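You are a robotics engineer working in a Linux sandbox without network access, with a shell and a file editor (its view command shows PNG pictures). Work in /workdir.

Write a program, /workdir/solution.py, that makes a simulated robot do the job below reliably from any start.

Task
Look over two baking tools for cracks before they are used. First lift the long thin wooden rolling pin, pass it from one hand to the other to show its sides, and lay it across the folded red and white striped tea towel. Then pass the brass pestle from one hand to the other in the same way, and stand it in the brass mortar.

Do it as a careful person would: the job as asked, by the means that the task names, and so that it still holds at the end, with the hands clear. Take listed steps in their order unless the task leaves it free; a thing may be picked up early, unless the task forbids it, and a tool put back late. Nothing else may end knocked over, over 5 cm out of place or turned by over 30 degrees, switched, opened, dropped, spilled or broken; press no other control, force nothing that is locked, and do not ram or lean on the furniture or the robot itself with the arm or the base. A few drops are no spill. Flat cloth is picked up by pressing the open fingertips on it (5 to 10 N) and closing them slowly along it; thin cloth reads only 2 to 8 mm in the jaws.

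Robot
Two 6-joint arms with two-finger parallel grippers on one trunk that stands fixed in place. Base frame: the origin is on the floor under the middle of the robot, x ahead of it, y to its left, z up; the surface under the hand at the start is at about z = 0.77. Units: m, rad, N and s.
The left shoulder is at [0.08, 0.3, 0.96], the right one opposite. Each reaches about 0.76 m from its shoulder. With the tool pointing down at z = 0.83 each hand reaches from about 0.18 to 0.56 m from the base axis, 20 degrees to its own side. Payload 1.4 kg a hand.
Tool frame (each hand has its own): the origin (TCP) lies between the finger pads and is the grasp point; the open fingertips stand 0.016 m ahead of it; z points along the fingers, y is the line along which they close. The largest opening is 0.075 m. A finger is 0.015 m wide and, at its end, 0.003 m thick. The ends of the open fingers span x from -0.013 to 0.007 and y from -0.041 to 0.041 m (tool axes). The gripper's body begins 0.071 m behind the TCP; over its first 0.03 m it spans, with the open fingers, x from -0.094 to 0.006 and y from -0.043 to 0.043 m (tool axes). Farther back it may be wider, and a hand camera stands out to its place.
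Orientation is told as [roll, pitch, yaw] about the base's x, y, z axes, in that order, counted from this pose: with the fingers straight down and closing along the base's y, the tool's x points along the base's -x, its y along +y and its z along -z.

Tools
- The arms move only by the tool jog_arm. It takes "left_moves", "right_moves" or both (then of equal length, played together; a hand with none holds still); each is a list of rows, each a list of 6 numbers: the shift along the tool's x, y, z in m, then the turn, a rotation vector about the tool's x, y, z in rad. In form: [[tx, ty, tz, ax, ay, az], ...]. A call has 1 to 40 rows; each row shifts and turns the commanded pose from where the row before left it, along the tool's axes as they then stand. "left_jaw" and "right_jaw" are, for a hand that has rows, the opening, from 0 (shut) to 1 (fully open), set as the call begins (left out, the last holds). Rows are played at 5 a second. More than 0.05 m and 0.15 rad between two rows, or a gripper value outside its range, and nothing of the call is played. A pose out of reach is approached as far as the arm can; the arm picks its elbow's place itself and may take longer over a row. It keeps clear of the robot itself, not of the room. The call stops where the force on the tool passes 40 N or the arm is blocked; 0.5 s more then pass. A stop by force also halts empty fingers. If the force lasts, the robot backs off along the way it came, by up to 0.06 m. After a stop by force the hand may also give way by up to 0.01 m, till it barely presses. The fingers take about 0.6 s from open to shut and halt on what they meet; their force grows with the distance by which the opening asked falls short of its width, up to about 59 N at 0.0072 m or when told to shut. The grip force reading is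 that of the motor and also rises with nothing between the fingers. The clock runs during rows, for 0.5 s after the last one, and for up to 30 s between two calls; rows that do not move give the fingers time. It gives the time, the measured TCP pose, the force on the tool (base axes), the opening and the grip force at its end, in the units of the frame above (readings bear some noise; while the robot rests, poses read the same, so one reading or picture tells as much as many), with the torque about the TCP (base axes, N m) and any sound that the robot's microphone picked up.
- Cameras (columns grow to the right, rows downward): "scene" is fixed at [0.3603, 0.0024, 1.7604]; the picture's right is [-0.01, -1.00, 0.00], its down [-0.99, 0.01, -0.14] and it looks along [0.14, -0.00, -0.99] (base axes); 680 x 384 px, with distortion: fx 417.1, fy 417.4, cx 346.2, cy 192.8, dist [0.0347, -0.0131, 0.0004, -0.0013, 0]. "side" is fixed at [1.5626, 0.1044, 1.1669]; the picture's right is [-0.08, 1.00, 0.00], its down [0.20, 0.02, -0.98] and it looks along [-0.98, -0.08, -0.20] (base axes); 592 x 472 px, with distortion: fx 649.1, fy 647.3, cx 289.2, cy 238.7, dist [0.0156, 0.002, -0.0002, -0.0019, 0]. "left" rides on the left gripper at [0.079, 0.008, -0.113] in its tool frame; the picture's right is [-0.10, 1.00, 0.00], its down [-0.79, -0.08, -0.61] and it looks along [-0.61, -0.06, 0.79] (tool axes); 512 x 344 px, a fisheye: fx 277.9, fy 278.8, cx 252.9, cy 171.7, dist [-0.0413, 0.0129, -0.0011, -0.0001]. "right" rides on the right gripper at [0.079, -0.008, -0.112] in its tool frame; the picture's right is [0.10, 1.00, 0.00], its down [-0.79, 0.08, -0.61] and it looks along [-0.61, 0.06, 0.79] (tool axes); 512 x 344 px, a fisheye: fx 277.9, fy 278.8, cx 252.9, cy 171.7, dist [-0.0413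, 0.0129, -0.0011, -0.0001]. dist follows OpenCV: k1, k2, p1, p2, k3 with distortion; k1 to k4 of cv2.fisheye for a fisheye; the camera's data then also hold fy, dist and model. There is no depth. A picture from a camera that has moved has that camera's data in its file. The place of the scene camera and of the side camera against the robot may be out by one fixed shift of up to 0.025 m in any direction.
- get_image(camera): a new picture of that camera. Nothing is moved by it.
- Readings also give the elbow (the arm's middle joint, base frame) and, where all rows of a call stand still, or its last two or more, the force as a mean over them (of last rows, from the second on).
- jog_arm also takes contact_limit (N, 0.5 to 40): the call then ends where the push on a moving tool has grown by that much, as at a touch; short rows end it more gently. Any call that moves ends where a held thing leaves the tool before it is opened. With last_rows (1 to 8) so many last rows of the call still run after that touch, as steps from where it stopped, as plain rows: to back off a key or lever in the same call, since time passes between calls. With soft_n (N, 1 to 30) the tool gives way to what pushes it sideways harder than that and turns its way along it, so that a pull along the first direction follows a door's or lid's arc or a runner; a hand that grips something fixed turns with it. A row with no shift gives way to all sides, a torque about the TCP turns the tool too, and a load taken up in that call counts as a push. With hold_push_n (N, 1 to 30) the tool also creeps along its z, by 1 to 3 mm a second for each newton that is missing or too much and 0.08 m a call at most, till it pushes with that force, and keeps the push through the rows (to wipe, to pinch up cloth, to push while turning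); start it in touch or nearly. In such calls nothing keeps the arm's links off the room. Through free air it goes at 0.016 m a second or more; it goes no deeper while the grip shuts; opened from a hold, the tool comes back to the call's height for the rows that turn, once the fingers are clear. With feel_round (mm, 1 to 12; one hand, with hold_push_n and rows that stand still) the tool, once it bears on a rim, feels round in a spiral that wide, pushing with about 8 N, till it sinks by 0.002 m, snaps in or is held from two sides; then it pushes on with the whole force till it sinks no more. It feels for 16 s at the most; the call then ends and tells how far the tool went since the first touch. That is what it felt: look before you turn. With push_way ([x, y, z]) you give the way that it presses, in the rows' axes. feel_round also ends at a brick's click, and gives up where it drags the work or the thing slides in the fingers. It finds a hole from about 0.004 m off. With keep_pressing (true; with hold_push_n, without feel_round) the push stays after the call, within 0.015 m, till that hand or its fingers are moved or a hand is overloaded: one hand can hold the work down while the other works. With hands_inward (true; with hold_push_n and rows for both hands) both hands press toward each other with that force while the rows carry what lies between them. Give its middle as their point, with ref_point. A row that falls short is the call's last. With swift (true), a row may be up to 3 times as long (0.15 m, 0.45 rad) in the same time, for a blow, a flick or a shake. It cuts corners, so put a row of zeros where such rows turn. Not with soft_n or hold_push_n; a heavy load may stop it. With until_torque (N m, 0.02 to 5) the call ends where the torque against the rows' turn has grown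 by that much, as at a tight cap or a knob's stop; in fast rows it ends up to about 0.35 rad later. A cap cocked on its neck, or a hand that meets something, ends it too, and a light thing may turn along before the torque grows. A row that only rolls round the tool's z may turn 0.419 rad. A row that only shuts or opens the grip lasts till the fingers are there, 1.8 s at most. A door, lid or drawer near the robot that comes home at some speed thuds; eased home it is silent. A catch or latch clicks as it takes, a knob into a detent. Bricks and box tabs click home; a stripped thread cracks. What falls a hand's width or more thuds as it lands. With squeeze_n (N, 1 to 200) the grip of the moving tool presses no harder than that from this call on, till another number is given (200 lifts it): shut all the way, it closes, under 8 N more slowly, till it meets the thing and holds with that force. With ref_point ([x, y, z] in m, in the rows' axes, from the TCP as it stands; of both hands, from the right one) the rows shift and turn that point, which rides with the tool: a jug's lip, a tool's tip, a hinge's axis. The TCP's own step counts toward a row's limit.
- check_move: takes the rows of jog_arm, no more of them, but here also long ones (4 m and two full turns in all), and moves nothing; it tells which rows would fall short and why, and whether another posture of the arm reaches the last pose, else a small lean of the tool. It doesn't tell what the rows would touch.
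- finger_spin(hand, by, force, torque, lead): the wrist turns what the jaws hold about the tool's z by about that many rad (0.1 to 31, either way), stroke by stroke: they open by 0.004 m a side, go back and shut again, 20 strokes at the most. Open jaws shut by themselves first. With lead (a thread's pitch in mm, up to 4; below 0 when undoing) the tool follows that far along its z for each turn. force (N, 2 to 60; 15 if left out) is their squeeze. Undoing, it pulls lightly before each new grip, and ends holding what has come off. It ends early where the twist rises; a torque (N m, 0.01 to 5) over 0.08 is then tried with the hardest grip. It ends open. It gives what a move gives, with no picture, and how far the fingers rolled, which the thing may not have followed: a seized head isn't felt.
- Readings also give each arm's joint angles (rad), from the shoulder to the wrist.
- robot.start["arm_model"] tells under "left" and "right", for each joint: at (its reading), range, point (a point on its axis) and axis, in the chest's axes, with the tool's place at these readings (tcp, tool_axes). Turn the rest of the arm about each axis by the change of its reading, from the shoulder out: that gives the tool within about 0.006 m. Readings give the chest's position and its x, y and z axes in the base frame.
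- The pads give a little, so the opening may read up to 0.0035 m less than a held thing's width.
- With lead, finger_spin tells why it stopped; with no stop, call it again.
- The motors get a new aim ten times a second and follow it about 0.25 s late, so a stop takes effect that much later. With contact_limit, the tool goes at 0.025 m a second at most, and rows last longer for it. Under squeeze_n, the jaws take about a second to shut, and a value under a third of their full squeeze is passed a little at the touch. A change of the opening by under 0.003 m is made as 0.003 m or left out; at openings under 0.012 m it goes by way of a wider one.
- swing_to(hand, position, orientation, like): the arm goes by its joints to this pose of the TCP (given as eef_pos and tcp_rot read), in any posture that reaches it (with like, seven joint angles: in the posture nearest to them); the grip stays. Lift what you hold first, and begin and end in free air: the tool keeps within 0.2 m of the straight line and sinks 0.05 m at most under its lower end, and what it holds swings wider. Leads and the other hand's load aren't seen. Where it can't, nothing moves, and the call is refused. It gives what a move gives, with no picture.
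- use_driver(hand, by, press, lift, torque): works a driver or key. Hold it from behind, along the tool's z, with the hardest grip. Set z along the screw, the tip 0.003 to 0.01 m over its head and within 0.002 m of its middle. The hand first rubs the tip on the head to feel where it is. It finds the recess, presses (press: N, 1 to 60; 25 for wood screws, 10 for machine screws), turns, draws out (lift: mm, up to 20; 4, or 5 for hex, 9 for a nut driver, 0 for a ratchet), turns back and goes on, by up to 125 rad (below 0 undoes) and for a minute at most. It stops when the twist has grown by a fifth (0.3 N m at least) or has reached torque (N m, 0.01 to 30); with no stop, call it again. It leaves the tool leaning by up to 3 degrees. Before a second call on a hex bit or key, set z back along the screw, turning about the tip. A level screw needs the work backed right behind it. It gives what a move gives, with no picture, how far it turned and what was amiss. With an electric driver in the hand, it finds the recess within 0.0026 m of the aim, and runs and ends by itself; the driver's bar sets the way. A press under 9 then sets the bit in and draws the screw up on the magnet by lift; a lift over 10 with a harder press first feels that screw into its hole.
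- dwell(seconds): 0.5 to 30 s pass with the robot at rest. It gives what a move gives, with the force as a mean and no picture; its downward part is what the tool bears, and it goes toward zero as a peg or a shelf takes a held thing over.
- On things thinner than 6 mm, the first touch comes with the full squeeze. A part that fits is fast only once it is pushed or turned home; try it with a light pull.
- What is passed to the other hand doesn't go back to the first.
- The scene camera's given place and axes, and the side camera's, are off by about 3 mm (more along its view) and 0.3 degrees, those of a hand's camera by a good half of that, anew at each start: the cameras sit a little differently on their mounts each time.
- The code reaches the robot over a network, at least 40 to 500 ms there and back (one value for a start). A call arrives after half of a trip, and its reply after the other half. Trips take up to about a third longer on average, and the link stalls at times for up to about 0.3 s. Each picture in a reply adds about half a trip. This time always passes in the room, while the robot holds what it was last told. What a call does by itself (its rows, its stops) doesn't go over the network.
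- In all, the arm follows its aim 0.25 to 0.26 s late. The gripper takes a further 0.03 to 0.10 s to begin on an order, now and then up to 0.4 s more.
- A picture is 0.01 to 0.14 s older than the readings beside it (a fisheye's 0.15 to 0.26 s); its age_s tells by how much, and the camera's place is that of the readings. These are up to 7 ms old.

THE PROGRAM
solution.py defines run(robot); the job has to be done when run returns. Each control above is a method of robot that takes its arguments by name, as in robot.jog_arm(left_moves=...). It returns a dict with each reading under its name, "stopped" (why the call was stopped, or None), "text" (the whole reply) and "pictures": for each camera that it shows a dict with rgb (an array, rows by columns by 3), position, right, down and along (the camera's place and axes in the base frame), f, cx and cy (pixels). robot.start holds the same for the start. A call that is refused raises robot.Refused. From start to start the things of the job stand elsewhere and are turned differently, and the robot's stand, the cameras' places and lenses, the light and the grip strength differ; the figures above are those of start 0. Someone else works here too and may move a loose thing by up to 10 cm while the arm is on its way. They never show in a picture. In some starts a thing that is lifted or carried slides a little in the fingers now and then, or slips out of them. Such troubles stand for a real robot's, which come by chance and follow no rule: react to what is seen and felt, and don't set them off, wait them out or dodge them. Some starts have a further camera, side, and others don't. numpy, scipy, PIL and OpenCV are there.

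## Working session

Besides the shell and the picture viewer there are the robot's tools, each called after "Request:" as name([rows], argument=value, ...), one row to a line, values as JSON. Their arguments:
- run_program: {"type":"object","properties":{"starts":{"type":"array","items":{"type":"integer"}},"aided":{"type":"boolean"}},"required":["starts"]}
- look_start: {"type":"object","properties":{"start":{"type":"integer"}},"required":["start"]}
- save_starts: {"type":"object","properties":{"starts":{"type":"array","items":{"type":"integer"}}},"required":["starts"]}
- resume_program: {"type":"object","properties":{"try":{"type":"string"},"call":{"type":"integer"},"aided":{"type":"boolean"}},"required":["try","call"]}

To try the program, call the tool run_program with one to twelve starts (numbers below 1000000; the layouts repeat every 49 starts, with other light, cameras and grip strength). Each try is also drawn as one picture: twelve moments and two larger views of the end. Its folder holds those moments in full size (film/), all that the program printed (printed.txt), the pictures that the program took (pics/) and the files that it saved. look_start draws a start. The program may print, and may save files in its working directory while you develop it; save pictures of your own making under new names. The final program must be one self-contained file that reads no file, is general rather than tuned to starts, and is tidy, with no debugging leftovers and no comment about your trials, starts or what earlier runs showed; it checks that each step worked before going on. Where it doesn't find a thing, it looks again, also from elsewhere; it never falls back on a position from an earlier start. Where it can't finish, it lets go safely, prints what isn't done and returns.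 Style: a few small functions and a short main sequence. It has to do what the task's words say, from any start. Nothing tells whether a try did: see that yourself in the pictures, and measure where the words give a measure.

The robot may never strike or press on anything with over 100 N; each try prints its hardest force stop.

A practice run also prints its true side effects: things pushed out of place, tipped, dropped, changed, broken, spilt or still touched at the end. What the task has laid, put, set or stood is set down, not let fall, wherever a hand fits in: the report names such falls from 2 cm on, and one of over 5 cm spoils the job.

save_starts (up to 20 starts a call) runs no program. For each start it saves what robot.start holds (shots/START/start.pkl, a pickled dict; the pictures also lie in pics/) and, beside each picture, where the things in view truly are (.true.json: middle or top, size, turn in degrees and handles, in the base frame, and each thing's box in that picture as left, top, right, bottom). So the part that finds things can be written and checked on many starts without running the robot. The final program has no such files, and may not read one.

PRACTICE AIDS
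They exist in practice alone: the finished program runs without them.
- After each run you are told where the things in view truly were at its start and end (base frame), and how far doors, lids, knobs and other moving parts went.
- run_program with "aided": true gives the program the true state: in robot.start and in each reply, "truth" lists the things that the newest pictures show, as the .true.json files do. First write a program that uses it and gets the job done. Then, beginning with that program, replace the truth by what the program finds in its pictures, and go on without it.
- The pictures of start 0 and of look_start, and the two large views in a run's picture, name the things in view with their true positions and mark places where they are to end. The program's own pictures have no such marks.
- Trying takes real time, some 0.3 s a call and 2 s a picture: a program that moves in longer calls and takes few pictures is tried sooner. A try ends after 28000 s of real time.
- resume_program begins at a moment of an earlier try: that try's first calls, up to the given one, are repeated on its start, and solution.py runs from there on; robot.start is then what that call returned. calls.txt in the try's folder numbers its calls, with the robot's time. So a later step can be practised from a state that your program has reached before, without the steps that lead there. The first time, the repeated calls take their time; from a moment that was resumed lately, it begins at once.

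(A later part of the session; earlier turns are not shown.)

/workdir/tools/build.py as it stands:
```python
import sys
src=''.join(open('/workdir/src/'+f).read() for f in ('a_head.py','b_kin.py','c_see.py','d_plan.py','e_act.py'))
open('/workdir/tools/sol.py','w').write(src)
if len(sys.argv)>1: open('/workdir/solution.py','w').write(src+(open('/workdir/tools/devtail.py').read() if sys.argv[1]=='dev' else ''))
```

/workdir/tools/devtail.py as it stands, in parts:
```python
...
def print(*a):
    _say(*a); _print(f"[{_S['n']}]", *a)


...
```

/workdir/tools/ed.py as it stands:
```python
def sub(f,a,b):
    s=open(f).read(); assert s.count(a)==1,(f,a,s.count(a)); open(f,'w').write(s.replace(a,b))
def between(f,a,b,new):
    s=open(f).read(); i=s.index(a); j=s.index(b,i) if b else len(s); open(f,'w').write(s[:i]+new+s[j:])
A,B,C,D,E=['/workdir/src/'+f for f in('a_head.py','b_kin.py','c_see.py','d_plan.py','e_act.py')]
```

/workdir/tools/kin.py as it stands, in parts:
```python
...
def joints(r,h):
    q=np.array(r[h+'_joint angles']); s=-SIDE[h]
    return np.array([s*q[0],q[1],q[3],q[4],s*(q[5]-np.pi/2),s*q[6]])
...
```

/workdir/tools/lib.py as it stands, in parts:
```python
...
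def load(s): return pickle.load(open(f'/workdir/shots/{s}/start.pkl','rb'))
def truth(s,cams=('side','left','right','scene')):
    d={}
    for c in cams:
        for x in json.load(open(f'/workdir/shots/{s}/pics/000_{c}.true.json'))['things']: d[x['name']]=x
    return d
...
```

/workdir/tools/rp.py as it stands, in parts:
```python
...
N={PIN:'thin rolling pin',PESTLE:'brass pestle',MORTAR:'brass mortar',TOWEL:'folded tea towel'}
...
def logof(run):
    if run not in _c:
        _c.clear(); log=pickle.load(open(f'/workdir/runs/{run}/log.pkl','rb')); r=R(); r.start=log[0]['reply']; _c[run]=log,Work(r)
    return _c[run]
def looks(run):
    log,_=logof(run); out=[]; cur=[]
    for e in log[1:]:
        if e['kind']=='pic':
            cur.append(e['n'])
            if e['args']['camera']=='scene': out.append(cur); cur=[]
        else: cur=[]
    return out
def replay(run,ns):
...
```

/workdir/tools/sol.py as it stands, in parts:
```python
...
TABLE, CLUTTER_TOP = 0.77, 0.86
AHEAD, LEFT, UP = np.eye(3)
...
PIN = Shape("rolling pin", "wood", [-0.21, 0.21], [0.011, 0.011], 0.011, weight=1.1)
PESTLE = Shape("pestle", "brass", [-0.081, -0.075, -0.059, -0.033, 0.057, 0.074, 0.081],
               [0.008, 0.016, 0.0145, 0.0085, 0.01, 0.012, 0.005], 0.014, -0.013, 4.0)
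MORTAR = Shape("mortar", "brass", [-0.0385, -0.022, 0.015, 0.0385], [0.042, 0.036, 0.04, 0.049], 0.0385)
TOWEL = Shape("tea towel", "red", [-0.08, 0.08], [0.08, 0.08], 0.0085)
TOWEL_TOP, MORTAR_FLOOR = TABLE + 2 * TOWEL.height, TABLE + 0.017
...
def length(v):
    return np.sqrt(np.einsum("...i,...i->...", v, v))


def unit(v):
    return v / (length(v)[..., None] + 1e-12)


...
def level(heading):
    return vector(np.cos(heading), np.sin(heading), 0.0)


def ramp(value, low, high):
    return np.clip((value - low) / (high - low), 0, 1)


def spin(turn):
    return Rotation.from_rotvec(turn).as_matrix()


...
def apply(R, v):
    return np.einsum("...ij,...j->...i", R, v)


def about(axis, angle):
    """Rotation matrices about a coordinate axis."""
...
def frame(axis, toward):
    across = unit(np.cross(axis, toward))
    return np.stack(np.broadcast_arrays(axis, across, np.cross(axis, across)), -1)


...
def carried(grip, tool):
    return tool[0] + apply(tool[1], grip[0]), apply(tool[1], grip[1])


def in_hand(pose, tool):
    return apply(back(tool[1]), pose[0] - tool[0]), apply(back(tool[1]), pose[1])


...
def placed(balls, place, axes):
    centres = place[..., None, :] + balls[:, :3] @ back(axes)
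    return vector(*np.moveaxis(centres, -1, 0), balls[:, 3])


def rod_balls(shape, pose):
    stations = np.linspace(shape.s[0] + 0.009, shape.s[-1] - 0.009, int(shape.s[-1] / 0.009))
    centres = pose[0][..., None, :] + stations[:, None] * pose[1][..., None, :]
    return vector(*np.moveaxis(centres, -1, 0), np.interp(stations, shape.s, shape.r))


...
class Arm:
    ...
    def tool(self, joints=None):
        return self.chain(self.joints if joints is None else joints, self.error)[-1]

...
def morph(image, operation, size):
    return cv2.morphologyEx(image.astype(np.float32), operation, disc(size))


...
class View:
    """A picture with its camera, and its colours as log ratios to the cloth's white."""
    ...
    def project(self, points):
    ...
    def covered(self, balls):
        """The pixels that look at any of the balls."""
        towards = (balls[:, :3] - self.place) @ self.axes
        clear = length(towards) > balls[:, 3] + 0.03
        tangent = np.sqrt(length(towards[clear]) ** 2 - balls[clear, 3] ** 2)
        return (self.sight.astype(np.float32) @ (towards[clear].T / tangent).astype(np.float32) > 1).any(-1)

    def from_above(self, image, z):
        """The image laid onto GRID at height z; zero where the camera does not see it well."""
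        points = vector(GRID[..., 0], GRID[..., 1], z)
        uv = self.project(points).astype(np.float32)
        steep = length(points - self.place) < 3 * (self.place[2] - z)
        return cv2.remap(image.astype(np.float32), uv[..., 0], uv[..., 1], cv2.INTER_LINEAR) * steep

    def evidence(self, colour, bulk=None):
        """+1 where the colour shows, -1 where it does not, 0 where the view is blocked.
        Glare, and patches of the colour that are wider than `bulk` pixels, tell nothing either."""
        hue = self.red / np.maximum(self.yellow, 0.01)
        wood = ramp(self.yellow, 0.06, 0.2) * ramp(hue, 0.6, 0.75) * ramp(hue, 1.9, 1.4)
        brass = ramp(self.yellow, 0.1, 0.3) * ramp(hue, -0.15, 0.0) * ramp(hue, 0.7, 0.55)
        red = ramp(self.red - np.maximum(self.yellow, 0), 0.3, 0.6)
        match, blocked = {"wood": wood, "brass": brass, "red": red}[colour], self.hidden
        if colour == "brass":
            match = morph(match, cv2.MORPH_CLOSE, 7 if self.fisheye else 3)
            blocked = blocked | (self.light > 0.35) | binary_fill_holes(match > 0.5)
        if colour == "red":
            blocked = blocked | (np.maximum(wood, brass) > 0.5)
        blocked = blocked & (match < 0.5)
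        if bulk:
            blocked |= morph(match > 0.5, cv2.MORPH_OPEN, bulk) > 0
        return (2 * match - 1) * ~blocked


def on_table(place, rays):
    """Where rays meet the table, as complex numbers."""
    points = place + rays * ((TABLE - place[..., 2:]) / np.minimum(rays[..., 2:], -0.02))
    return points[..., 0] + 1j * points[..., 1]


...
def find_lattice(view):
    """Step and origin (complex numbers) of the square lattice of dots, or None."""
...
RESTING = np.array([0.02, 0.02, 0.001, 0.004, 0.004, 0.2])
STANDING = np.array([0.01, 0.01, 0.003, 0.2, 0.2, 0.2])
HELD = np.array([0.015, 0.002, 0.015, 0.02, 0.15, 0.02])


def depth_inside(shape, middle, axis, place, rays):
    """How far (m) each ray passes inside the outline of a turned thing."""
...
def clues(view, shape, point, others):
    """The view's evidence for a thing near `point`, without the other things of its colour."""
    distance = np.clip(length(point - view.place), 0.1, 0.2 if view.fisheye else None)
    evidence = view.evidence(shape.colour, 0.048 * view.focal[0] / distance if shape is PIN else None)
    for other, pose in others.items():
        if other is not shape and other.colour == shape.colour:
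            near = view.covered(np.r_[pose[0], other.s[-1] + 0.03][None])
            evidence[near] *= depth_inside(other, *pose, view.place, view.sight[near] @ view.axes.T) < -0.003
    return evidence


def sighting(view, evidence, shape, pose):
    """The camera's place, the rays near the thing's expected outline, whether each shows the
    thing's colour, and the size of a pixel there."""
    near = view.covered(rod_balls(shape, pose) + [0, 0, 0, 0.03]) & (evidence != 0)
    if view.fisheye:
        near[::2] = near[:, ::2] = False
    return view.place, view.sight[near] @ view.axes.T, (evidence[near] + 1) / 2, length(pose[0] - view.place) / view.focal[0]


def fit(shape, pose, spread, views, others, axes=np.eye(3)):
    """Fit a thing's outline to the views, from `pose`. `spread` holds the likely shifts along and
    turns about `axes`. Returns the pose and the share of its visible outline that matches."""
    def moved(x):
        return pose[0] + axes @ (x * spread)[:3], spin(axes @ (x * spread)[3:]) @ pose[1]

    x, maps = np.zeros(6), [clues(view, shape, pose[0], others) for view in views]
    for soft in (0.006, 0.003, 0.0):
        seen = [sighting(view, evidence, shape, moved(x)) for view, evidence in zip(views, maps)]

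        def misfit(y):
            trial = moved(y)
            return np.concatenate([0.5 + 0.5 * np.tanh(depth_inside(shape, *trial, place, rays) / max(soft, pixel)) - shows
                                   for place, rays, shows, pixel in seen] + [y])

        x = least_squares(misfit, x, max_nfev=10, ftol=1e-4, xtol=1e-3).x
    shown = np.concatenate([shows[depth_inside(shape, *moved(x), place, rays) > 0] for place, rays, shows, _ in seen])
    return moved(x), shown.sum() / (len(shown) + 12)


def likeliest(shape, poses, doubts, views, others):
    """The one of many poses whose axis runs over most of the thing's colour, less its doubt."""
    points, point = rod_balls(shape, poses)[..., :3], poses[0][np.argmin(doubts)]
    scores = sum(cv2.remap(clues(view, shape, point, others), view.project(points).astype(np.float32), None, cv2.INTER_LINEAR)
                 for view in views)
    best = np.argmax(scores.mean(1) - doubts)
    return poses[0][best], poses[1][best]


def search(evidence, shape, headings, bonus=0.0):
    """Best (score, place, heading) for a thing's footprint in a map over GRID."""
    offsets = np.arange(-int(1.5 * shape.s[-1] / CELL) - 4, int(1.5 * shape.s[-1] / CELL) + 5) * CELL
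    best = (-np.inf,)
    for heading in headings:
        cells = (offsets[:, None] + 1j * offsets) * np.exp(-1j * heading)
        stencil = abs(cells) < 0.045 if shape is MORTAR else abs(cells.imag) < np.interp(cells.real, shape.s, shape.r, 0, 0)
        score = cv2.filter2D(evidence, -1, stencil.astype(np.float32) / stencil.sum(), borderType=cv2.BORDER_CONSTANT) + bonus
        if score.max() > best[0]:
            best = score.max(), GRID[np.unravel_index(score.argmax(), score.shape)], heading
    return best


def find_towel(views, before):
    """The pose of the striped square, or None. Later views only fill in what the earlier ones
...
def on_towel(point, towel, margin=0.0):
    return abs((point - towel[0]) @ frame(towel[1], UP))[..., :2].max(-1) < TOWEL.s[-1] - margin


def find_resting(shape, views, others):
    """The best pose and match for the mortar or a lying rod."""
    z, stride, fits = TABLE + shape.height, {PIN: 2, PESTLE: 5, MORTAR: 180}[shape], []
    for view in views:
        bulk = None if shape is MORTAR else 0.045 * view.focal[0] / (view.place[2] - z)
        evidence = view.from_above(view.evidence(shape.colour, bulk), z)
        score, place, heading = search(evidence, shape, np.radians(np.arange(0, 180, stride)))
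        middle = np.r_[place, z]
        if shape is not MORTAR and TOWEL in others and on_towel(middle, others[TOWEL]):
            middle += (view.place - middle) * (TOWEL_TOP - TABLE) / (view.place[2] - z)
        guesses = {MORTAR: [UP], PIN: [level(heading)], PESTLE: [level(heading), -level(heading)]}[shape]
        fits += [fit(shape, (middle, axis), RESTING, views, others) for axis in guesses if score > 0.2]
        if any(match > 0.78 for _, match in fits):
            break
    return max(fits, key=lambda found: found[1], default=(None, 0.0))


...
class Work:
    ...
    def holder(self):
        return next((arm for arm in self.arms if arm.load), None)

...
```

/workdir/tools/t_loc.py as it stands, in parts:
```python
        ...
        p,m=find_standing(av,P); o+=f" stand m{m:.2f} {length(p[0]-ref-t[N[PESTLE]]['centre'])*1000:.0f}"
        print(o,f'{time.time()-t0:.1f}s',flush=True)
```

View /workdir/runs/013_start6/film.png

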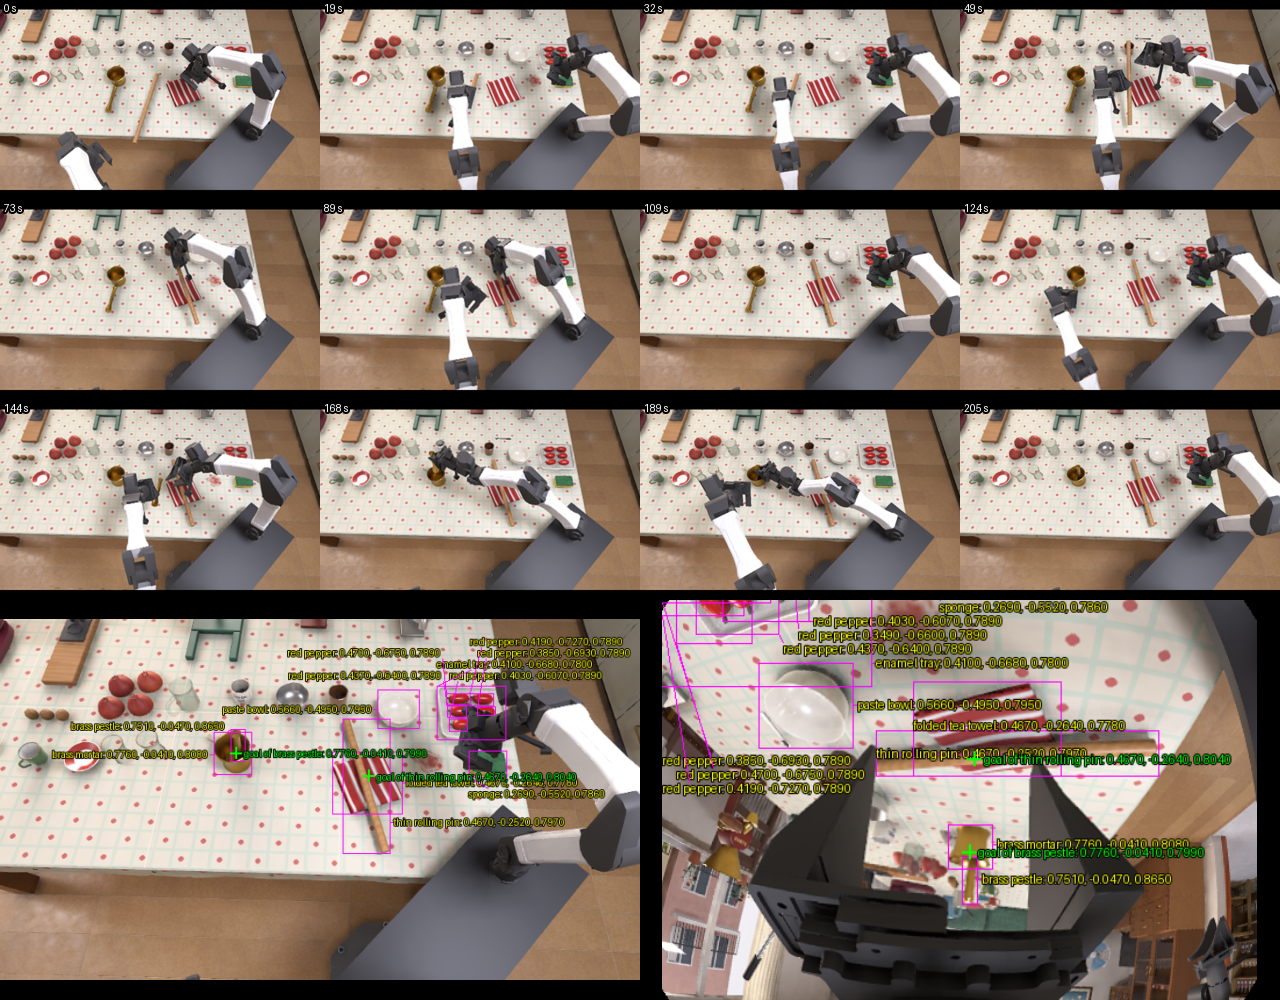

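```bash
cd /workdir && export OMP_NUM_THREADS=1 && cat > /tmp/s.py <<'E'
import sys,os,json; sys.path.insert(0,'/workdir/tools')
from rp import *
from lib import load,truth
out=[]
for s in range(49):
    st=load(s); v=View(st['pictures']['scene']); lat=find_lattice(v); t=truth(s); P={}
    P[TOWEL]=find_towel([v],None)
    for sh in (MORTAR,PIN,PESTLE): P[sh]=find_resting(sh,[v],P)[0]
    a=np.array([complex(*P[sh][0][:2]) for sh in (MORTAR,PIN,PESTLE)]); b=np.array([complex(*t[N[sh]]['centre'][:2]) for sh in (MORTAR,PIN,PESTLE)])
    k=np.polyfit(b,a,1)[0]; out.append((abs(lat[0]),abs(k)))
    print(s,f"pitch {abs(lat[0])*1000:.2f} scale {abs(k):.4f} true pitch {abs(lat[0])/abs(k)*1000:.2f} spread {abs(b-b.mean()).max():.2f} camz {v.place[2]:.3f}",flush=True)
o=np.array(out); print(o.mean(0),o.std(0)*1000,np.corrcoef(o.T)[0,1])
E
python /tmp/s.py
```

```text
0 pitch 70.24 scale 0.9921 true pitch 70.80 spread 0.15 camz 1.760Traceback (most recent call last):
  File "/tmp/s.py", line 8, in <module>
    for sh in (MORTAR,PIN,PESTLE): P[sh]=find_resting(sh,[v],P)[0]
                                         ~~~~~~~~~~~~^^^^^^^^^^
  File "/workdir/tools/sol.py", line 547, in find_resting
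    if shape is not MORTAR and TOWEL in others and on_towel(middle, others[TOWEL]):
                                                   ~~~~~~~~^^^^^^^^^^^^^^^^^^^^^^^
  File "/workdir/tools/sol.py", line 536, in on_towel
    return abs((point - towel[0]) @ frame(towel[1], UP))[..., :2].max(-1) < TOWEL.s[-1] - margin
                        ~~~~~^^^
TypeError: 'NoneType' object is not subscriptable
```

```bash
cd /workdir && export OMP_NUM_THREADS=1 && sed -i 's/    P\[TOWEL\]=find_towel(\[v\],None)//' /tmp/s.py && python /tmp/s.py
```

```text
0 pitch 70.24 scale 0.9921 true pitch 70.80 spread 0.15 camz 1.760
1 pitch 70.77 scale 1.0019 true pitch 70.64 spread 0.16 camz 1.738
2 pitch 70.53 scale 0.9921 true pitch 71.10 spread 0.14 camz 1.748
3 pitch 71.05 scale 0.9986 true pitch 71.15 spread 0.13 camz 1.717
4 pitch 70.57 scale 1.0030 true pitch 70.35 spread 0.10 camz 1.791
5 pitch 70.18 scale 0.9974 true pitch 70.36 spread 0.15 camz 1.772
6 pitch 70.19 scale 0.9896 true pitch 70.93 spread 0.14 camz 1.749
7 pitch 70.14 scale 1.0035 true pitch 69.89 spread 0.10 camz 1.798
8 pitch 70.49 scale 0.9966 true pitch 70.72 spread 0.16 camz 1.763
9 pitch 71.04 scale 0.9969 true pitch 71.26 spread 0.14 camz 1.724
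10 pitch 70.54 scale 0.9938 true pitch 70.98 spread 0.12 camz 1.808
11 pitch 70.45 scale 0.9946 true pitch 70.84 spread 0.16 camz 2.165
12 pitch 71.03 scale 1.0018 true pitch 70.90 spread 0.18 camz 1.757
13 pitch 70.66 scale 1.0069 true pitch 70.17 spread 0.21 camz 1.802
14 pitch 70.71 scale 0.9997 true pitch 70.73 spread 0.20 camz 1.762
15 pitch 70.61 scale 0.9930 true pitch 71.11 spread 0.14 camz 1.789
16 pitch 70.57 scale 0.9993 true pitch 70.62 spread 0.19 camz 1.744
17 pitch 70.80 scale 0.9827 true pitch 72.04 spread 0.15 camz 1.825
18 pitch 70.58 scale 1.0015 true pitch 70.48 spread 0.11 camz 1.776
19 pitch 70.67 scale 0.9970 true pitch 70.89 spread 0.13 camz 2.138
20 pitch 70.40 scale 0.9941 true pitch 70.81 spread 0.14 camz 1.736
21 pitch 70.57 scale 0.9924 true pitch 71.11 spread 0.14 camz 1.742
22 pitch 70.85 scale 1.0045 true pitch 70.53 spread 0.16 camz 1.795
23 pitch 70.46 scale 0.9955 true pitch 70.78 spread 0.16 camz 1.766
24 pitch 70.77 scale 1.0017 true pitch 70.66 spread 0.19 camz 1.786
25 pitch 70.63 scale 0.9993 true pitch 70.69 spread 0.10 camz 1.771
26 pitch 70.71 scale 0.9975 true pitch 70.89 spread 0.14 camz 1.710
27 pitch 70.71 scale 0.9993 true pitch 70.76 spread 0.11 camz 1.807
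28 pitch 70.91 scale 1.0035 true pitch 70.66 spread 0.16 camz 1.750
29 pitch 70.75 scale 0.9971 true pitch 70.96 spread 0.14 camz 1.726
30 pitch 70.81 scale 1.0022 true pitch 70.65 spread 0.15 camz 1.775
31 pitch 71.07 scale 1.0057 true pitch 70.67 spread 0.17 camz 1.835
32 pitch 70.40 scale 0.9970 true pitch 70.61 spread 0.16 camz 1.765
33 pitch 70.31 scale 0.9923 true pitch 70.86 spread 0.18 camz 1.794
34 pitch 70.86 scale 1.0038 true pitch 70.59 spread 0.11 camz 2.160
35 pitch 70.34 scale 0.9977 true pitch 70.50 spread 0.17 camz 1.799
36 pitch 70.49 scale 0.9916 true pitch 71.09 spread 0.19 camz 1.726
37 pitch 71.24 scale 1.0112 true pitch 70.45 spread 0.13 camz 2.114
38 pitch 70.50 scale 0.9951 true pitch 70.84 spread 0.14 camz 1.789
39 pitch 70.58 scale 0.9979 true pitch 70.73 spread 0.18 camz 1.779
40 pitch 70.37 scale 0.9967 true pitch 70.60 spread 0.12 camz 1.730
41 pitch 70.70 scale 1.0001 true pitch 70.69 spread 0.18 camz 1.759
42 pitch 70.54 scale 0.9924 true pitch 71.08 spread 0.15 camz 1.774
43 pitch 70.62 scale 1.0016 true pitch 70.51 spread 0.14 camz 1.813
44 pitch 70.27 scale 0.9903 true pitch 70.96 spread 0.17 camz 1.746
45 pitch 70.40 scale 0.9949 true pitch 70.76 spread 0.14 camz 1.691
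46 pitch 70.86 scale 1.0022 true pitch 70.71 spread 0.19 camz 1.743
47 pitch 70.62 scale 0.9963 true pitch 70.88 spread 0.15 camz 1.754
48 pitch 70.86 scale 1.0043 true pitch 70.56 spread 0.10 camz 1.815
[0.1 1. ] [0.2 5.2] 0.5345188304521112
```

```bash
cd /workdir && export OMP_NUM_THREADS=1 && cp tools/sol.py tools/sol_old.py && PYTHONPATH=tools python - <<'E'
from ed import *
between(C,"    def evidence(self, colour, bulk=None):","def on_table(",'''    def evidence(self, colour, scale=0.0, slender=False):
        """+1 where the colour shows, -1 where it does not, 0 where the view is blocked. Streaks of
        glare tell nothing either, nor do wide patches if the thing is slender. `scale` is in px/m."""
        hue = self.red / np.maximum(self.yellow, 0.01)
        wood = ramp(self.yellow, 0.06, 0.2) * ramp(hue, 0.6, 0.75) * ramp(hue, 1.9, 1.4)
        brass = ramp(self.yellow, 0.1, 0.3) * ramp(hue, -0.15, 0.0) * ramp(hue, 0.7, 0.55)
        red = ramp(self.red - np.maximum(self.yellow, 0), 0.3, 0.6)
        match, blocked = {"wood": wood, "brass": brass, "red": red}[colour], self.hidden
        if colour == "brass":
            match = morph(match, cv2.MORPH_CLOSE, 7 if self.fisheye else 3)
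            blocked = blocked | (self.light > 0.35) | binary_fill_holes(match > 0.5)
        if colour == "red":
            blocked = blocked | (np.maximum(wood, brass) > 0.5)
        blocked = (blocked | (morph(match > 0.5, cv2.MORPH_CLOSE, 0.011 * scale) > 0)) & (match < 0.5)
        if slender:
            blocked |= morph(match > 0.5, cv2.MORPH_OPEN, 0.047 * scale) > 0
        return (2 * match - 1) * ~blocked


''')
sub(C,"view.evidence(shape.colour, 0.048 * view.focal[0] / distance if shape is PIN else None)","view.evidence(shape.colour, view.focal[0] / distance, shape is PIN)")
between(C,"def sighting(","def search(",'''def sighting(view, evidence, shape, pose):
    """The camera's place, rays near the thing's expected outline, the evidence of each, and their
    spacing at the thing."""
    near, stride = view.covered(rod_balls(shape, pose) + [0, 0, 0, 0.03]) & (evidence != 0), 1 + view.fisheye
    if view.fisheye:
        near[::2] = near[:, ::2] = False
    return view.place, view.sight[near] @ view.axes.T, evidence[near], stride * length(pose[0] - view.place) / view.focal[0]


def fit(shape, pose, spread, views, others, axes=np.eye(3)):
    """Fit a thing's outline to the views, from `pose`. `spread` holds the likely shifts along and
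    turns about `axes`. Returns the pose and its merit: about 1 for each view that shows all of it."""
    def moved(x):
        return pose[0] + axes @ (x * spread)[:3], spin(axes @ (x * spread)[3:]) @ pose[1]

    x, maps = np.zeros(6), [clues(view, shape, pose[0], others) for view in views]
    for soft in (0.006, 0.003, 0.0):
        seen = [sighting(view, evidence, shape, moved(x)) for view, evidence in zip(views, maps)]

        def misfit(y):
            trial = moved(y)
            return np.concatenate([(np.tanh(depth_inside(shape, *trial, place, rays) / max(soft, min(spacing, 0.003))) - shows) / 2
                                   for place, rays, shows, spacing in seen] + [y])

        x = least_squares(misfit, x, max_nfev=10, ftol=1e-4, xtol=1e-3).x
    inside = np.concatenate([shows[depth_inside(shape, *moved(x), place, rays) > 0] * spacing ** 2
                             for place, rays, shows, spacing in seen])
    return moved(x), np.minimum(inside, 2.5 * inside).sum() / (4 * np.mean(shape.r) * shape.s[-1])


def likeliest(shape, poses, doubts, views, others):
    """The one of many poses that lies on most of the thing's colour, less its doubt."""
    ring = np.array([[s, 0.6 * r * y, 0.6 * r * z, 0] for s, _, _, r in rod_balls(shape, (0 * UP, AHEAD))
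                     for y, z in ((-1, 0), (1, 0), (0, -1), (0, 1))])
    points, point = placed(ring, poses[0], frame(poses[1], UP + 1e-3 * LEFT))[..., :3], poses[0][np.argmin(doubts)]
    scores = sum(cv2.remap(clues(view, shape, point, others), view.project(points).astype(np.float32), None, cv2.INTER_LINEAR)
                 for view in views)
    best = np.argmax(scores.mean(1) - doubts)
    return poses[0][best], poses[1][best]


''')
between(C,"def find_resting(",None,'''def find_resting(shape, view, views, others):
    """Fits to the views of the mortar or a lying rod, at the likeliest place in one of them."""
    z, stride = TABLE + shape.height, {PIN: 2, PESTLE: 5, MORTAR: 180}[shape]
    evidence = view.from_above(view.evidence(shape.colour, view.focal[0] / (view.place[2] - z), shape is not MORTAR), z)
    score, place, heading = search(evidence, shape, np.radians(np.arange(0, 180, stride)))
    middle = np.r_[place, z]
    if shape is not MORTAR and TOWEL in others and on_towel(middle, others[TOWEL]):
        middle += (view.place - middle) * (TOWEL_TOP - TABLE) / (view.place[2] - z)
    guesses = {MORTAR: [UP], PIN: [level(heading)], PESTLE: [level(heading), -level(heading)]}[shape]
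    return [fit(shape, (middle, axis), RESTING, views, others) for axis in guesses if score > 0.2]


def find_standing(views, others):
    """The best fit of the pestle in the mortar, upright or leaning on the rim."""
    foot = np.r_[others[MORTAR][0][:2], MORTAR_FLOOR]
    lean, heading = (part.ravel() for part in np.meshgrid(np.arange(0, 1, 0.1), np.radians(np.arange(0, 360, 6))))
    axes = unit(UP + lean[:, None] * level(heading))
    guess = likeliest(PESTLE, (foot + PESTLE.s[-1] * axes, axes), 0.1 * lean, views, others)
    pose, merit = fit(PESTLE, guess, STANDING, views, others)
    return pose, merit * (length(pose[0] + PESTLE.s[0] * pose[1] - foot) < 0.035)


def find_held(shape, grip, tool, views, others):
    """The grip as it is seen, or None: the rod may have slid or swung between the pads."""
    lean, slid = (part.ravel() for part in np.meshgrid(np.arange(-100, 101) * 0.015, np.arange(-4, 5) * 0.01))
    grips = apply(about(1, lean), grip[0] + slid[:, None] * grip[1]), apply(about(1, lean), grip[1])
    guess = likeliest(shape, carried(grips, tool), 0.3 * abs(lean) ** 0.5 + 3 * abs(slid), views, others)
    pose, merit = fit(shape, guess, HELD, views, others, tool[1])
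    return in_hand(pose, tool) if merit > SEEN else None


def locate(shape, views, others, before):
    """The pose of a thing that is not held, or None. Where it was before is preferred a little."""
    if shape is TOWEL:
        return find_towel(views, before)
    fits = []
    if before is not None:
        pose, merit = fit(shape, before, RESTING, views, others)
        fits.append((pose, merit + 0.1 * (length(pose[0] - before[0]) < 0.015)))
    if shape is PESTLE and MORTAR in others:
        fits.append(find_standing(views, others))
    for view in views:
        fits += find_resting(shape, view, views, others)
        if any(merit > 0.8 for _, merit in fits):
            break
    pose, merit = max(fits, key=lambda found: found[1], default=(None, 0.0))
    return pose if merit > SEEN else None
''')
sub(C,"HELD = np.array([0.015, 0.002, 0.015, 0.02, 0.15, 0.02])\n","HELD = np.array([0.015, 0.002, 0.015, 0.02, 0.15, 0.02])\nSEEN = 0.25\n")
E
python tools/build.py; cat > tools/bench.py <<'E'
# bench.py runs... : replay the looks; locate from the true-ish pose, from a displaced pose and from scratch
import sys,time,os; sys.path.insert(0,'/workdir/tools')
from rp import *
import sol
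fits=[]; _fit=sol.fit
def fit(*a):
    r=_fit(*a); fits.append(r); return r
sol.fit=fit
rng=np.random.default_rng(1)
for run in sys.argv[1:]:
    ref=None; good={}; seen=set()
    for ns in looks(run):
        log,w=logof(run); e=[x for x in log if x.get('n')==ns[-1]][0]
        key=(len(ns),tuple((np.array(e['joints'])/0.1).round().ravel()),tuple(str(x['centre']) for x in (e['reply']['truth']['things'] if isinstance(e['reply']['truth'],dict) else e['reply']['truth']) if x['name'] in N.values()))
        if key in seen: continue
        seen.add(key)
        w,views,t=replay(run,ns); av=[v for v in views if v.anchored]; P=dict(w.table.poses); t0=time.time()
        if ref is None:
            P[MORTAR]=locate(MORTAR,av,{},None); ref=(P[MORTAR][0]-t[N[MORTAR]]['centre'])*[1,1,0]
        def err(sh,p): return length(p[0]-ref-t[N[sh]]['centre'])*1000
        o=f"{run} {ns[-1]} v{len(views)}a{len(av)}"; h=w.holder(); parked=all(abs(a.joints[1]+0.18)<0.1 for a in w.arms)
        if h and N[h.load[0]] in t:
            fits.clear(); g=find_held(*h.load,h.tool(),views,P); x=99 if g is None else err(h.load[0],carried(g,h.tool()))
            o+=f" | held {h.load[0].name[:3]} m{fits[-1][1]:.2f} e{x:.0f} prior{err(h.load[0],carried(h.load[1],h.tool())):.0f}"+(' BAD' if x>12 else '')
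            shapes=[MORTAR] if h.load[0] is PESTLE else []
        elif parked: shapes=[MORTAR,PIN,PESTLE]
        else: shapes=[min((s for s in (PIN,PESTLE) if N[s] in t),key=lambda s:min(length(a.tool()[0]-t[N[s]]['centre']) for a in w.arms))]
        for sh in shapes:
            if N[sh] not in t: continue
            b=good.get(sh)
            if b is not None and err(sh,b)>15: b=None
            others={k:v for k,v in {**P,**good}.items() if k is not sh and (k is TOWEL or N[k] not in t or err(k,v)<20) and not (h and k is h.load[0])}
            cases=[('',b)]
            if b is not None and not parked:
                a=rng.uniform(0,7); d=level(a) if rng.random()<.6 or sh is MORTAR else unit(b[1]*[1,1,0])*rng.choice([-1,1])
                cases.append(('moved',(b[0]+rng.uniform(.03,.1)*d,spin(UP*rng.normal()*.15*(rng.random()<.5))@b[1])))
            for name,before in cases:
                fits.clear(); p=locate(sh,av,others,before)
                right=max([m for q,m in fits if err(sh,q)<12],default=-9); wrong=max([m for q,m in fits if err(sh,q)>=12],default=-9)
                flip=p is not None and b is not None and sh is PESTLE and p[1]@b[1]<0
                o+=f" | {sh.name[:3]}{name} {right:.2f}/{wrong:.2f} "+('NONE'+(' BAD' if not name else '') if p is None else f"e{err(sh,p):.0f}"+(' BAD' if err(sh,p)>12 or flip else ''))
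                if not name and p is not None and err(sh,p)<12 and (parked or sh not in good): good[sh]=p
        print(o,f'{time.time()-t0:.1f}s',flush=True)
E
(python tools/bench.py 013_start305 013_start6 013_start203 013_start152 > /tmp/b0.txt 2>&1 & python tools/bench.py 013_start37 013_start101 013_start254 013_start356 > /tmp/b1.txt 2>&1; wait); cat /tmp/b0.txt /tmp/b1.txt | cut -c1-200
```

```text
013_start305 7 v3a2 | mor 2.23/-9.00 e0 | rol 1.24/-9.00 e3 | pes 1.29/-0.95 e3 4.0s
013_start305 10 v2a2 | rol 0.84/-9.00 e2 | rolmoved 0.84/0.58 e2 4.4s
013_start305 17 v3a3 | held rol m0.73 e2 prior3 0.6s
013_start305 22 v3a3 | held rol m0.31 e9 prior12 0.9s
013_start305 30 v3a3 | held rol m0.31 e6 prior7 0.9s
013_start305 41 v3a2 | mor 2.21/-9.00 e0 | rol 0.89/-9.00 e5 | pes 1.29/-1.04 e3 3.2s
013_start305 44 v2a2 | rol 0.63/-9.00 e4 | rolmoved 0.63/-2.69 e4 8.3s
013_start305 51 v3a3 | held rol m0.77 e5 prior7 1.0s
013_start305 56 v3a3 | held rol m0.67 e3 prior3 1.0s
013_start305 67 v3a3 | held rol m0.98 e4 prior4 1.3s
013_start305 75 v3a3 | held rol m1.19 e2 prior5 1.4s
013_start305 82 v3a2 | mor 2.31/-9.00 e0 | rol 1.55/-9.00 e2 | pes 1.29/-0.97 e3 3.6s
013_start305 85 v2a2 | pes 0.75/0.64 e5 | pesmoved -9.00/0.64 e46 BAD 4.8s
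013_start305 88 v2a2 | pes 0.74/0.29 e3 | pesmoved 0.74/0.51 e2 4.2s
013_start305 105 v2a1 | pes 0.96/0.56 e3 | pesmoved 0.96/0.56 e2 1.9s
013_start305 115 v3a2 | held pes m1.07 e3 prior79 | mor 2.34/-9.00 e1 | mormoved 2.34/-9.00 e1 1.0s
013_start305 122 v3a2 | mor 2.22/-9.00 e1 | rol 1.53/-9.00 e2 | pes 1.20/-1.14 e3 2.8s
013_start305 125 v2a2 | pes 0.85/-0.72 e3 | pesmoved 0.84/-0.72 e3 3.8s
013_start305 135 v3a3 | held pes m1.09 e3 prior2 | mor 3.29/-9.00 e1 | mormoved 3.29/-9.00 e1 1.9s
013_start305 140 v3a3 | held pes m0.69 e3 prior3 | mor 3.39/-9.00 e1 | mormoved 3.38/-9.00 e1 2.1s
013_start305 151 v3a2 | held pes m1.11 e8 prior8 | mor 2.29/-9.00 e2 | mormoved 2.29/-9.00 e2 1.4s
013_start305 160 v3a2 | held pes m0.49 e6 prior6 | mor 2.07/-9.00 e1 | mormoved 2.07/-9.00 e1 1.3s
013_start305 167 v3a2 | mor 2.23/-9.00 e1 | rol 1.55/-9.00 e2 | pes 0.38/-1.14 e5 4.3s
013_start6 6 v3a2 | mor 2.24/-9.00 e0 | rol 0.97/-9.00 e1 | pes 1.09/-0.61 e5 3.4s
013_start6 9 v2a2 | rol 0.41/0.23 e2 | rolmoved 0.41/0.23 e2 7.5s
013_start6 19 v3a3 | held rol m0.63 e2 prior3 1.0s
013_start6 24 v3a3 | held rol m0.92 e5 prior7 1.1s
013_start6 35 v3a3 | held rol m1.02 e3 prior12 1.4s
013_start6 44 v3a3 | held rol m1.22 e10 prior7 1.4s
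013_start6 51 v3a3 | mor 2.84/-9.00 e1 | rol 1.07/-9.00 e8 | pes 0.76/-0.93 e6 4.0s
013_start6 54 v2a2 | pes 0.33/-0.08 e6 | pesmoved 0.33/0.17 e6 5.9s
013_start6 62 v3a3 | held pes m0.28 e8 prior5 | mor 3.25/-9.00 e2 | mormoved 3.25/-9.00 e2 2.0s
013_start6 67 v3a3 | held pes m1.39 e6 prior9 | mor 3.22/-9.00 e1 | mormoved 3.21/-9.00 e1 1.9s
013_start6 78 v3a2 | held pes m0.87 e10 prior17 | mor 2.39/-9.00 e4 | mormoved 2.40/-9.00 e4 1.6s
013_start6 87 v3a2 | held pes m0.20 e99 prior13 BAD | mor 2.10/-9.00 e4 | mormoved 2.10/-9.00 e4 1.4s
013_start6 94 v3a2 | mor 2.19/-9.00 e2 | rol 1.32/-9.00 e8 | pes -9.00/0.39 e12 BAD 4.2s
013_start203 7 v3a3 | mor 3.01/-9.00 e0 | rol 2.19/-9.00 e2 | pes 2.41/-1.49 e3 4.1s
013_start203 10 v2a2 | rol 0.59/-9.00 e3 | rolmoved 0.59/-0.28 e2 5.8s
013_start203 20 v3a3 | held rol m1.03 e2 prior4 0.6s
013_start203 25 v3a3 | held rol m1.42 e2 prior2 0.7s
013_start203 36 v3a3 | held rol m1.33 e3 prior24 0.6s
013_start203 41 v3a3 | held rol m1.71 e3 prior3 0.5s
013_start203 48 v3a3 | held rol m1.16 e4 prior2 0.6s
013_start203 55 v3a3 | mor 3.08/-9.00 e1 | rol 1.27/-9.00 e2 | pes 2.46/-1.49 e4 3.0s
013_start203 58 v2a2 | pes 0.74/0.00 e5 | pesmoved 0.75/0.42 e5 2.3s
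013_start203 65 v3a3 | held pes m1.34 e3 prior7 | mor 2.77/-9.00 e1 | mormoved 2.76/-9.00 e1 1.2s
013_start203 70 v3a3 | held pes m1.33 e3 prior4 | mor 2.73/-9.00 e1 | mormoved 2.74/-9.00 e1 1.3s
013_start203 83 v3a2 | held pes m1.04 e7 prior16 | mor 2.22/-9.00 e2 | mormoved 2.22/-9.00 e2 0.9s
013_start203 92 v3a2 | held pes m0.49 e5 prior9 | mor 1.79/-9.00 e1 | mormoved 1.79/-9.00 e1 0.9s
013_start203 99 v3a3 | mor 2.95/-9.00 e1 | rol 1.23/-9.00 e2 | pes 0.28/-0.74 e3 4.4s
013_start152 7 v3a2 | mor 2.24/-9.00 e0 | rol 0.99/-9.00 e2 | pes 1.09/-0.66 e2 2.2s
013_start152 10 v2a2 | rol 0.83/-9.00 e2 | rolmoved 0.82/-1.75 e2 2.7s
013_start152 18 v3a3 | held rol m0.89 e1 prior1 0.5s
013_start152 23 v3a3 | held rol m1.03 e4 prior3 0.9s
013_start152 34 v3a3 | held rol m0.87 e2 prior5 1.0s
013_start152 43 v3a3 | held rol m0.49 e4 prior3 0.8s
013_start152 46 v2a2 | held rol m0.70 e2 prior3 0.3s
013_start152 52 v3a3 | held rol m0.90 e2 prior3 0.8s
013_start152 62 v3a3 | held rol m0.56 e3 prior3 0.8s
013_start152 65 v2a2 | held rol m0.63 e3 prior3 0.3s
013_start152 69 v2a2 | held rol m0.56 e1 prior2 0.2s
013_start152 73 v2a2 | held rol m0.43 e9 prior2 0.3s
013_start152 78 v3a3 | held rol m0.57 e3 prior2 0.8s
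013_start152 81 v2a2 | held rol m0.64 e2 prior2 0.3s
013_start152 85 v2a2 | held rol m0.58 e2 prior3 0.2s
013_start152 89 v2a2 | held rol m0.43 e8 prior3 0.3s
013_start152 94 v3a3 | held rol m0.51 e4 prior3 0.8s
013_start152 97 v2a2 | held rol m0.65 e2 prior4 0.3s
013_start152 101 v2a2 | held rol m0.58 e2 prior4 0.3s
013_start152 105 v2a2 | held rol m0.45 e9 prior4 0.2s
013_start152 110 v3a3 | held rol m0.57 e3 prior5 0.8s
013_start152 113 v2a2 | held rol m0.68 e3 prior5 0.3s
013_start152 117 v2a2 | held rol m0.58 e2 prior5 0.2s
013_start152 121 v2a2 | held rol m0.45 e8 prior5 0.3s
013_start152 126 v3a3 | held rol m0.56 e3 prior6 0.8s
013_start152 129 v2a2 | held rol m0.65 e3 prior6 0.3s
013_start152 133 v2a2 | held rol m0.59 e2 prior6 0.2s
013_start152 137 v2a2 | held rol m0.44 e7 prior6 0.2s
013_start152 142 v3a3 | held rol m0.58 e3 prior6 0.8s
013_start152 145 v2a2 | held rol m0.65 e3 prior7 0.3s
013_start152 149 v2a2 | held rol m0.60 e2 prior7 0.2s
013_start152 153 v2a2 | held rol m0.44 e8 prior7 0.3s
013_start152 158 v3a3 | held rol m0.59 e3 prior7 0.7s
013_start152 161 v2a2 | held rol m0.65 e3 prior7 0.2s
013_start152 165 v2a2 | held rol m0.59 e2 prior7 0.2s
013_start152 169 v2a2 | held rol m0.43 e6 prior8 0.2s
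013_start152 174 v3a3 | held rol m0.57 e3 prior8 0.8s
013_start152 177 v2a2 | held rol m0.66 e3 prior8 0.3s
013_start152 181 v2a2 | held rol m0.60 e2 prior9 0.2s
013_start152 185 v2a2 | held rol m0.43 e7 prior9 0.2s
013_start152 190 v3a3 | held rol m0.54 e3 prior10 0.8s
013_start152 193 v2a2 | held rol m0.66 e3 prior10 0.3s
013_start152 197 v2a2 | held rol m0.58 e2 prior10 0.2s
013_start152 201 v2a2 | held rol m0.44 e6 prior11 0.2s
013_start152 206 v3a3 | held rol m0.55 e3 prior11 0.8s
013_start152 209 v2a2 | held rol m0.67 e3 prior11 0.3s
013_start152 213 v2a2 | held rol m0.61 e1 prior11 0.2s
013_start152 236 v3a3 | mor 1.66/-9.00 e1 | rol 0.85/-9.00 e6 | pes 0.94/-0.77 e2 2.6s
013_start37 7 v3a2 | mor 2.21/-9.00 e0 | rol 1.00/-9.00 e3 | pes 1.00/-0.87 e2 3.6s
013_start37 10 v2a2 | rol 0.68/-9.00 e3 | rolmoved 0.68/0.10 e3 8.4s
013_start37 20 v3a3 | held rol m0.81 e6 prior3 0.8s
013_start37 25 v3a3 | held rol m0.88 e1 prior3 0.9s
013_start37 37 v3a3 | held rol m1.23 e8 prior3 1.4s
013_start37 43 v3a3 | held rol m1.34 e3 prior5 1.6s
013_start37 50 v3a2 | mor 2.01/-9.00 e1 | rol 1.44/-9.00 e1 | pes 1.25/-0.88 e2 3.5s
013_start37 53 v2a2 | pes 0.07/0.00 NONE BAD | pesmoved -9.00/0.00 NONE 4.9s
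013_start37 101 v2a2 | pes -0.00/0.00 NONE BAD | pesmoved -9.00/0.00 NONE 4.3s
013_start101 7 v3a2 | mor 2.38/-9.00 e0 | rol 1.06/-9.00 e1 | pes 1.27/-1.08 e1 3.0s
013_start101 10 v2a2 | rol 0.69/-9.00 e2 | rolmoved 0.69/0.62 e2 6.8s
013_start101 20 v3a3 | held rol m0.55 e3 prior2 1.0s
013_start101 25 v3a3 | held rol m1.03 e16 prior3 BAD 1.4s
013_start101 38 v3a3 | held rol m1.56 e3 prior17 0.9s
013_start101 43 v3a3 | held rol m1.32 e2 prior3 1.0s
013_start101 50 v3a3 | held rol m1.29 e2 prior2 0.8s
013_start101 57 v3a3 | mor 3.13/-9.00 e1 | rol 1.14/-9.00 e1 | pes 1.01/-1.70 e1 4.7s
013_start101 60 v2a2 | pes 0.75/0.00 e2 | pesmoved 0.75/0.16 e2 5.3s
013_start101 68 v3a3 | held pes m0.90 e3 prior4 | mor 3.46/-9.00 e1 | mormoved 3.46/-9.00 e1 2.2s
013_start101 73 v3a3 | held pes m1.35 e2 prior6 | mor 3.28/-9.00 e1 | mormoved 3.28/-9.00 e1 2.2s
013_start101 84 v3a2 | held pes m1.28 e7 prior8 | mor 2.33/-9.00 e1 | mormoved 2.33/-9.00 e1 1.8s
013_start101 89 v3a2 | held pes m1.18 e4 prior10 | mor 2.01/-9.00 e2 | mormoved 2.01/-9.00 e1 1.6s
013_start101 97 v3a2 | held pes m0.35 e9 prior5 | mor 1.87/-9.00 e1 | mormoved 1.87/-9.00 e1 1.4s
013_start101 104 v3a2 | mor 2.30/-9.00 e0 | rol 1.22/-9.00 e1 | pes 0.39/-1.11 e8 5.2s
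013_start254 7 v3a2 | mor 2.36/-9.00 e0 | rol 1.06/-9.00 e4 | pes 1.08/-0.95 e6 3.8s
013_start254 10 v2a2 | rol 0.88/-9.00 e4 | rolmoved 0.88/0.81 e41 BAD 4.4s
013_start254 17 v3a3 | held rol m0.86 e6 prior5 1.0s
013_start254 22 v3a3 | held rol m0.54 e4 prior6 1.2s
013_start254 34 v3a3 | held rol m1.02 e5 prior9 1.4s
013_start254 40 v3a3 | held rol m0.94 e3 prior4 1.4s
013_start254 47 v3a3 | mor 2.99/-9.00 e1 | rol 1.25/-9.00 e5 | pes 0.83/-1.17 e5 4.8s
013_start254 50 v2a2 | pes 0.36/0.29 e11 | pesmoved 0.36/0.29 e10 5.7s
013_start254 58 v3a3 | held pes m0.56 e7 prior12 | mor 3.43/-9.00 e1 | mormoved 3.43/-9.00 e1 2.3s
013_start254 63 v3a3 | held pes m1.18 e5 prior6 | mor 2.76/-9.00 e2 | mormoved 2.76/-9.00 e2 2.2s
013_start254 76 v3a2 | held pes m1.12 e5 prior12 | mor 2.43/-9.00 e2 | mormoved 2.43/-9.00 e2 2.0s
013_start254 85 v3a2 | held pes m0.54 e3 prior3 | mor 1.44/-9.00 e4 | mormoved 1.44/-9.00 e4 1.5s
013_start254 92 v3a3 | mor 2.91/-9.00 e2 | rol 1.20/-9.00 e5 | pes 0.71/-1.28 e12 5.6s
013_start356 7 v3a3 | mor 2.83/-9.00 e1 | rol 1.24/-9.00 e2 | pes 1.51/-0.99 e3 2.6s
013_start356 10 v2a2 | rol 0.82/-9.00 e3 | rolmoved 0.81/0.61 e2 2.9s
013_start356 20 v3a3 | held rol m0.84 e2 prior2 0.6s
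013_start356 25 v3a3 | held rol m1.28 e2 prior5 0.7s
013_start356 36 v3a3 | held rol m1.40 e3 prior2 0.6s
013_start356 45 v3a3 | held rol m1.15 e3 prior4 0.5s
013_start356 52 v3a3 | mor 2.74/-9.00 e2 | rol 1.12/-9.00 e3 | pes 1.50/-1.02 e4 2.8s
013_start356 55 v2a2 | pes 0.65/0.33 e5 | pesmoved -9.00/0.33 e47 BAD 3.9s
013_start356 65 v3a3 | held pes m0.87 e4 prior5 | mor 2.61/-9.00 e3 | mormoved 2.61/-9.00 e3 1.1s
013_start356 70 v3a3 | held pes m1.43 e5 prior5 | mor 2.56/-9.00 e2 | mormoved 2.56/-9.00 e2 1.3s
013_start356 82 v3a2 | held pes m1.28 e4 prior4 | mor 2.03/-9.00 e2 | mormoved 2.03/-9.00 e2 0.9s
013_start356 88 v3a2 | held pes m0.46 e5 prior3 | mor 1.63/-9.00 e5 | mormoved 1.64/-9.00 e5 0.7s
013_start356 95 v3a3 | mor 2.71/-9.00 e2 | rol 1.06/-9.00 e3 | pes 0.19/-0.93 NONE BAD 4.4s
```

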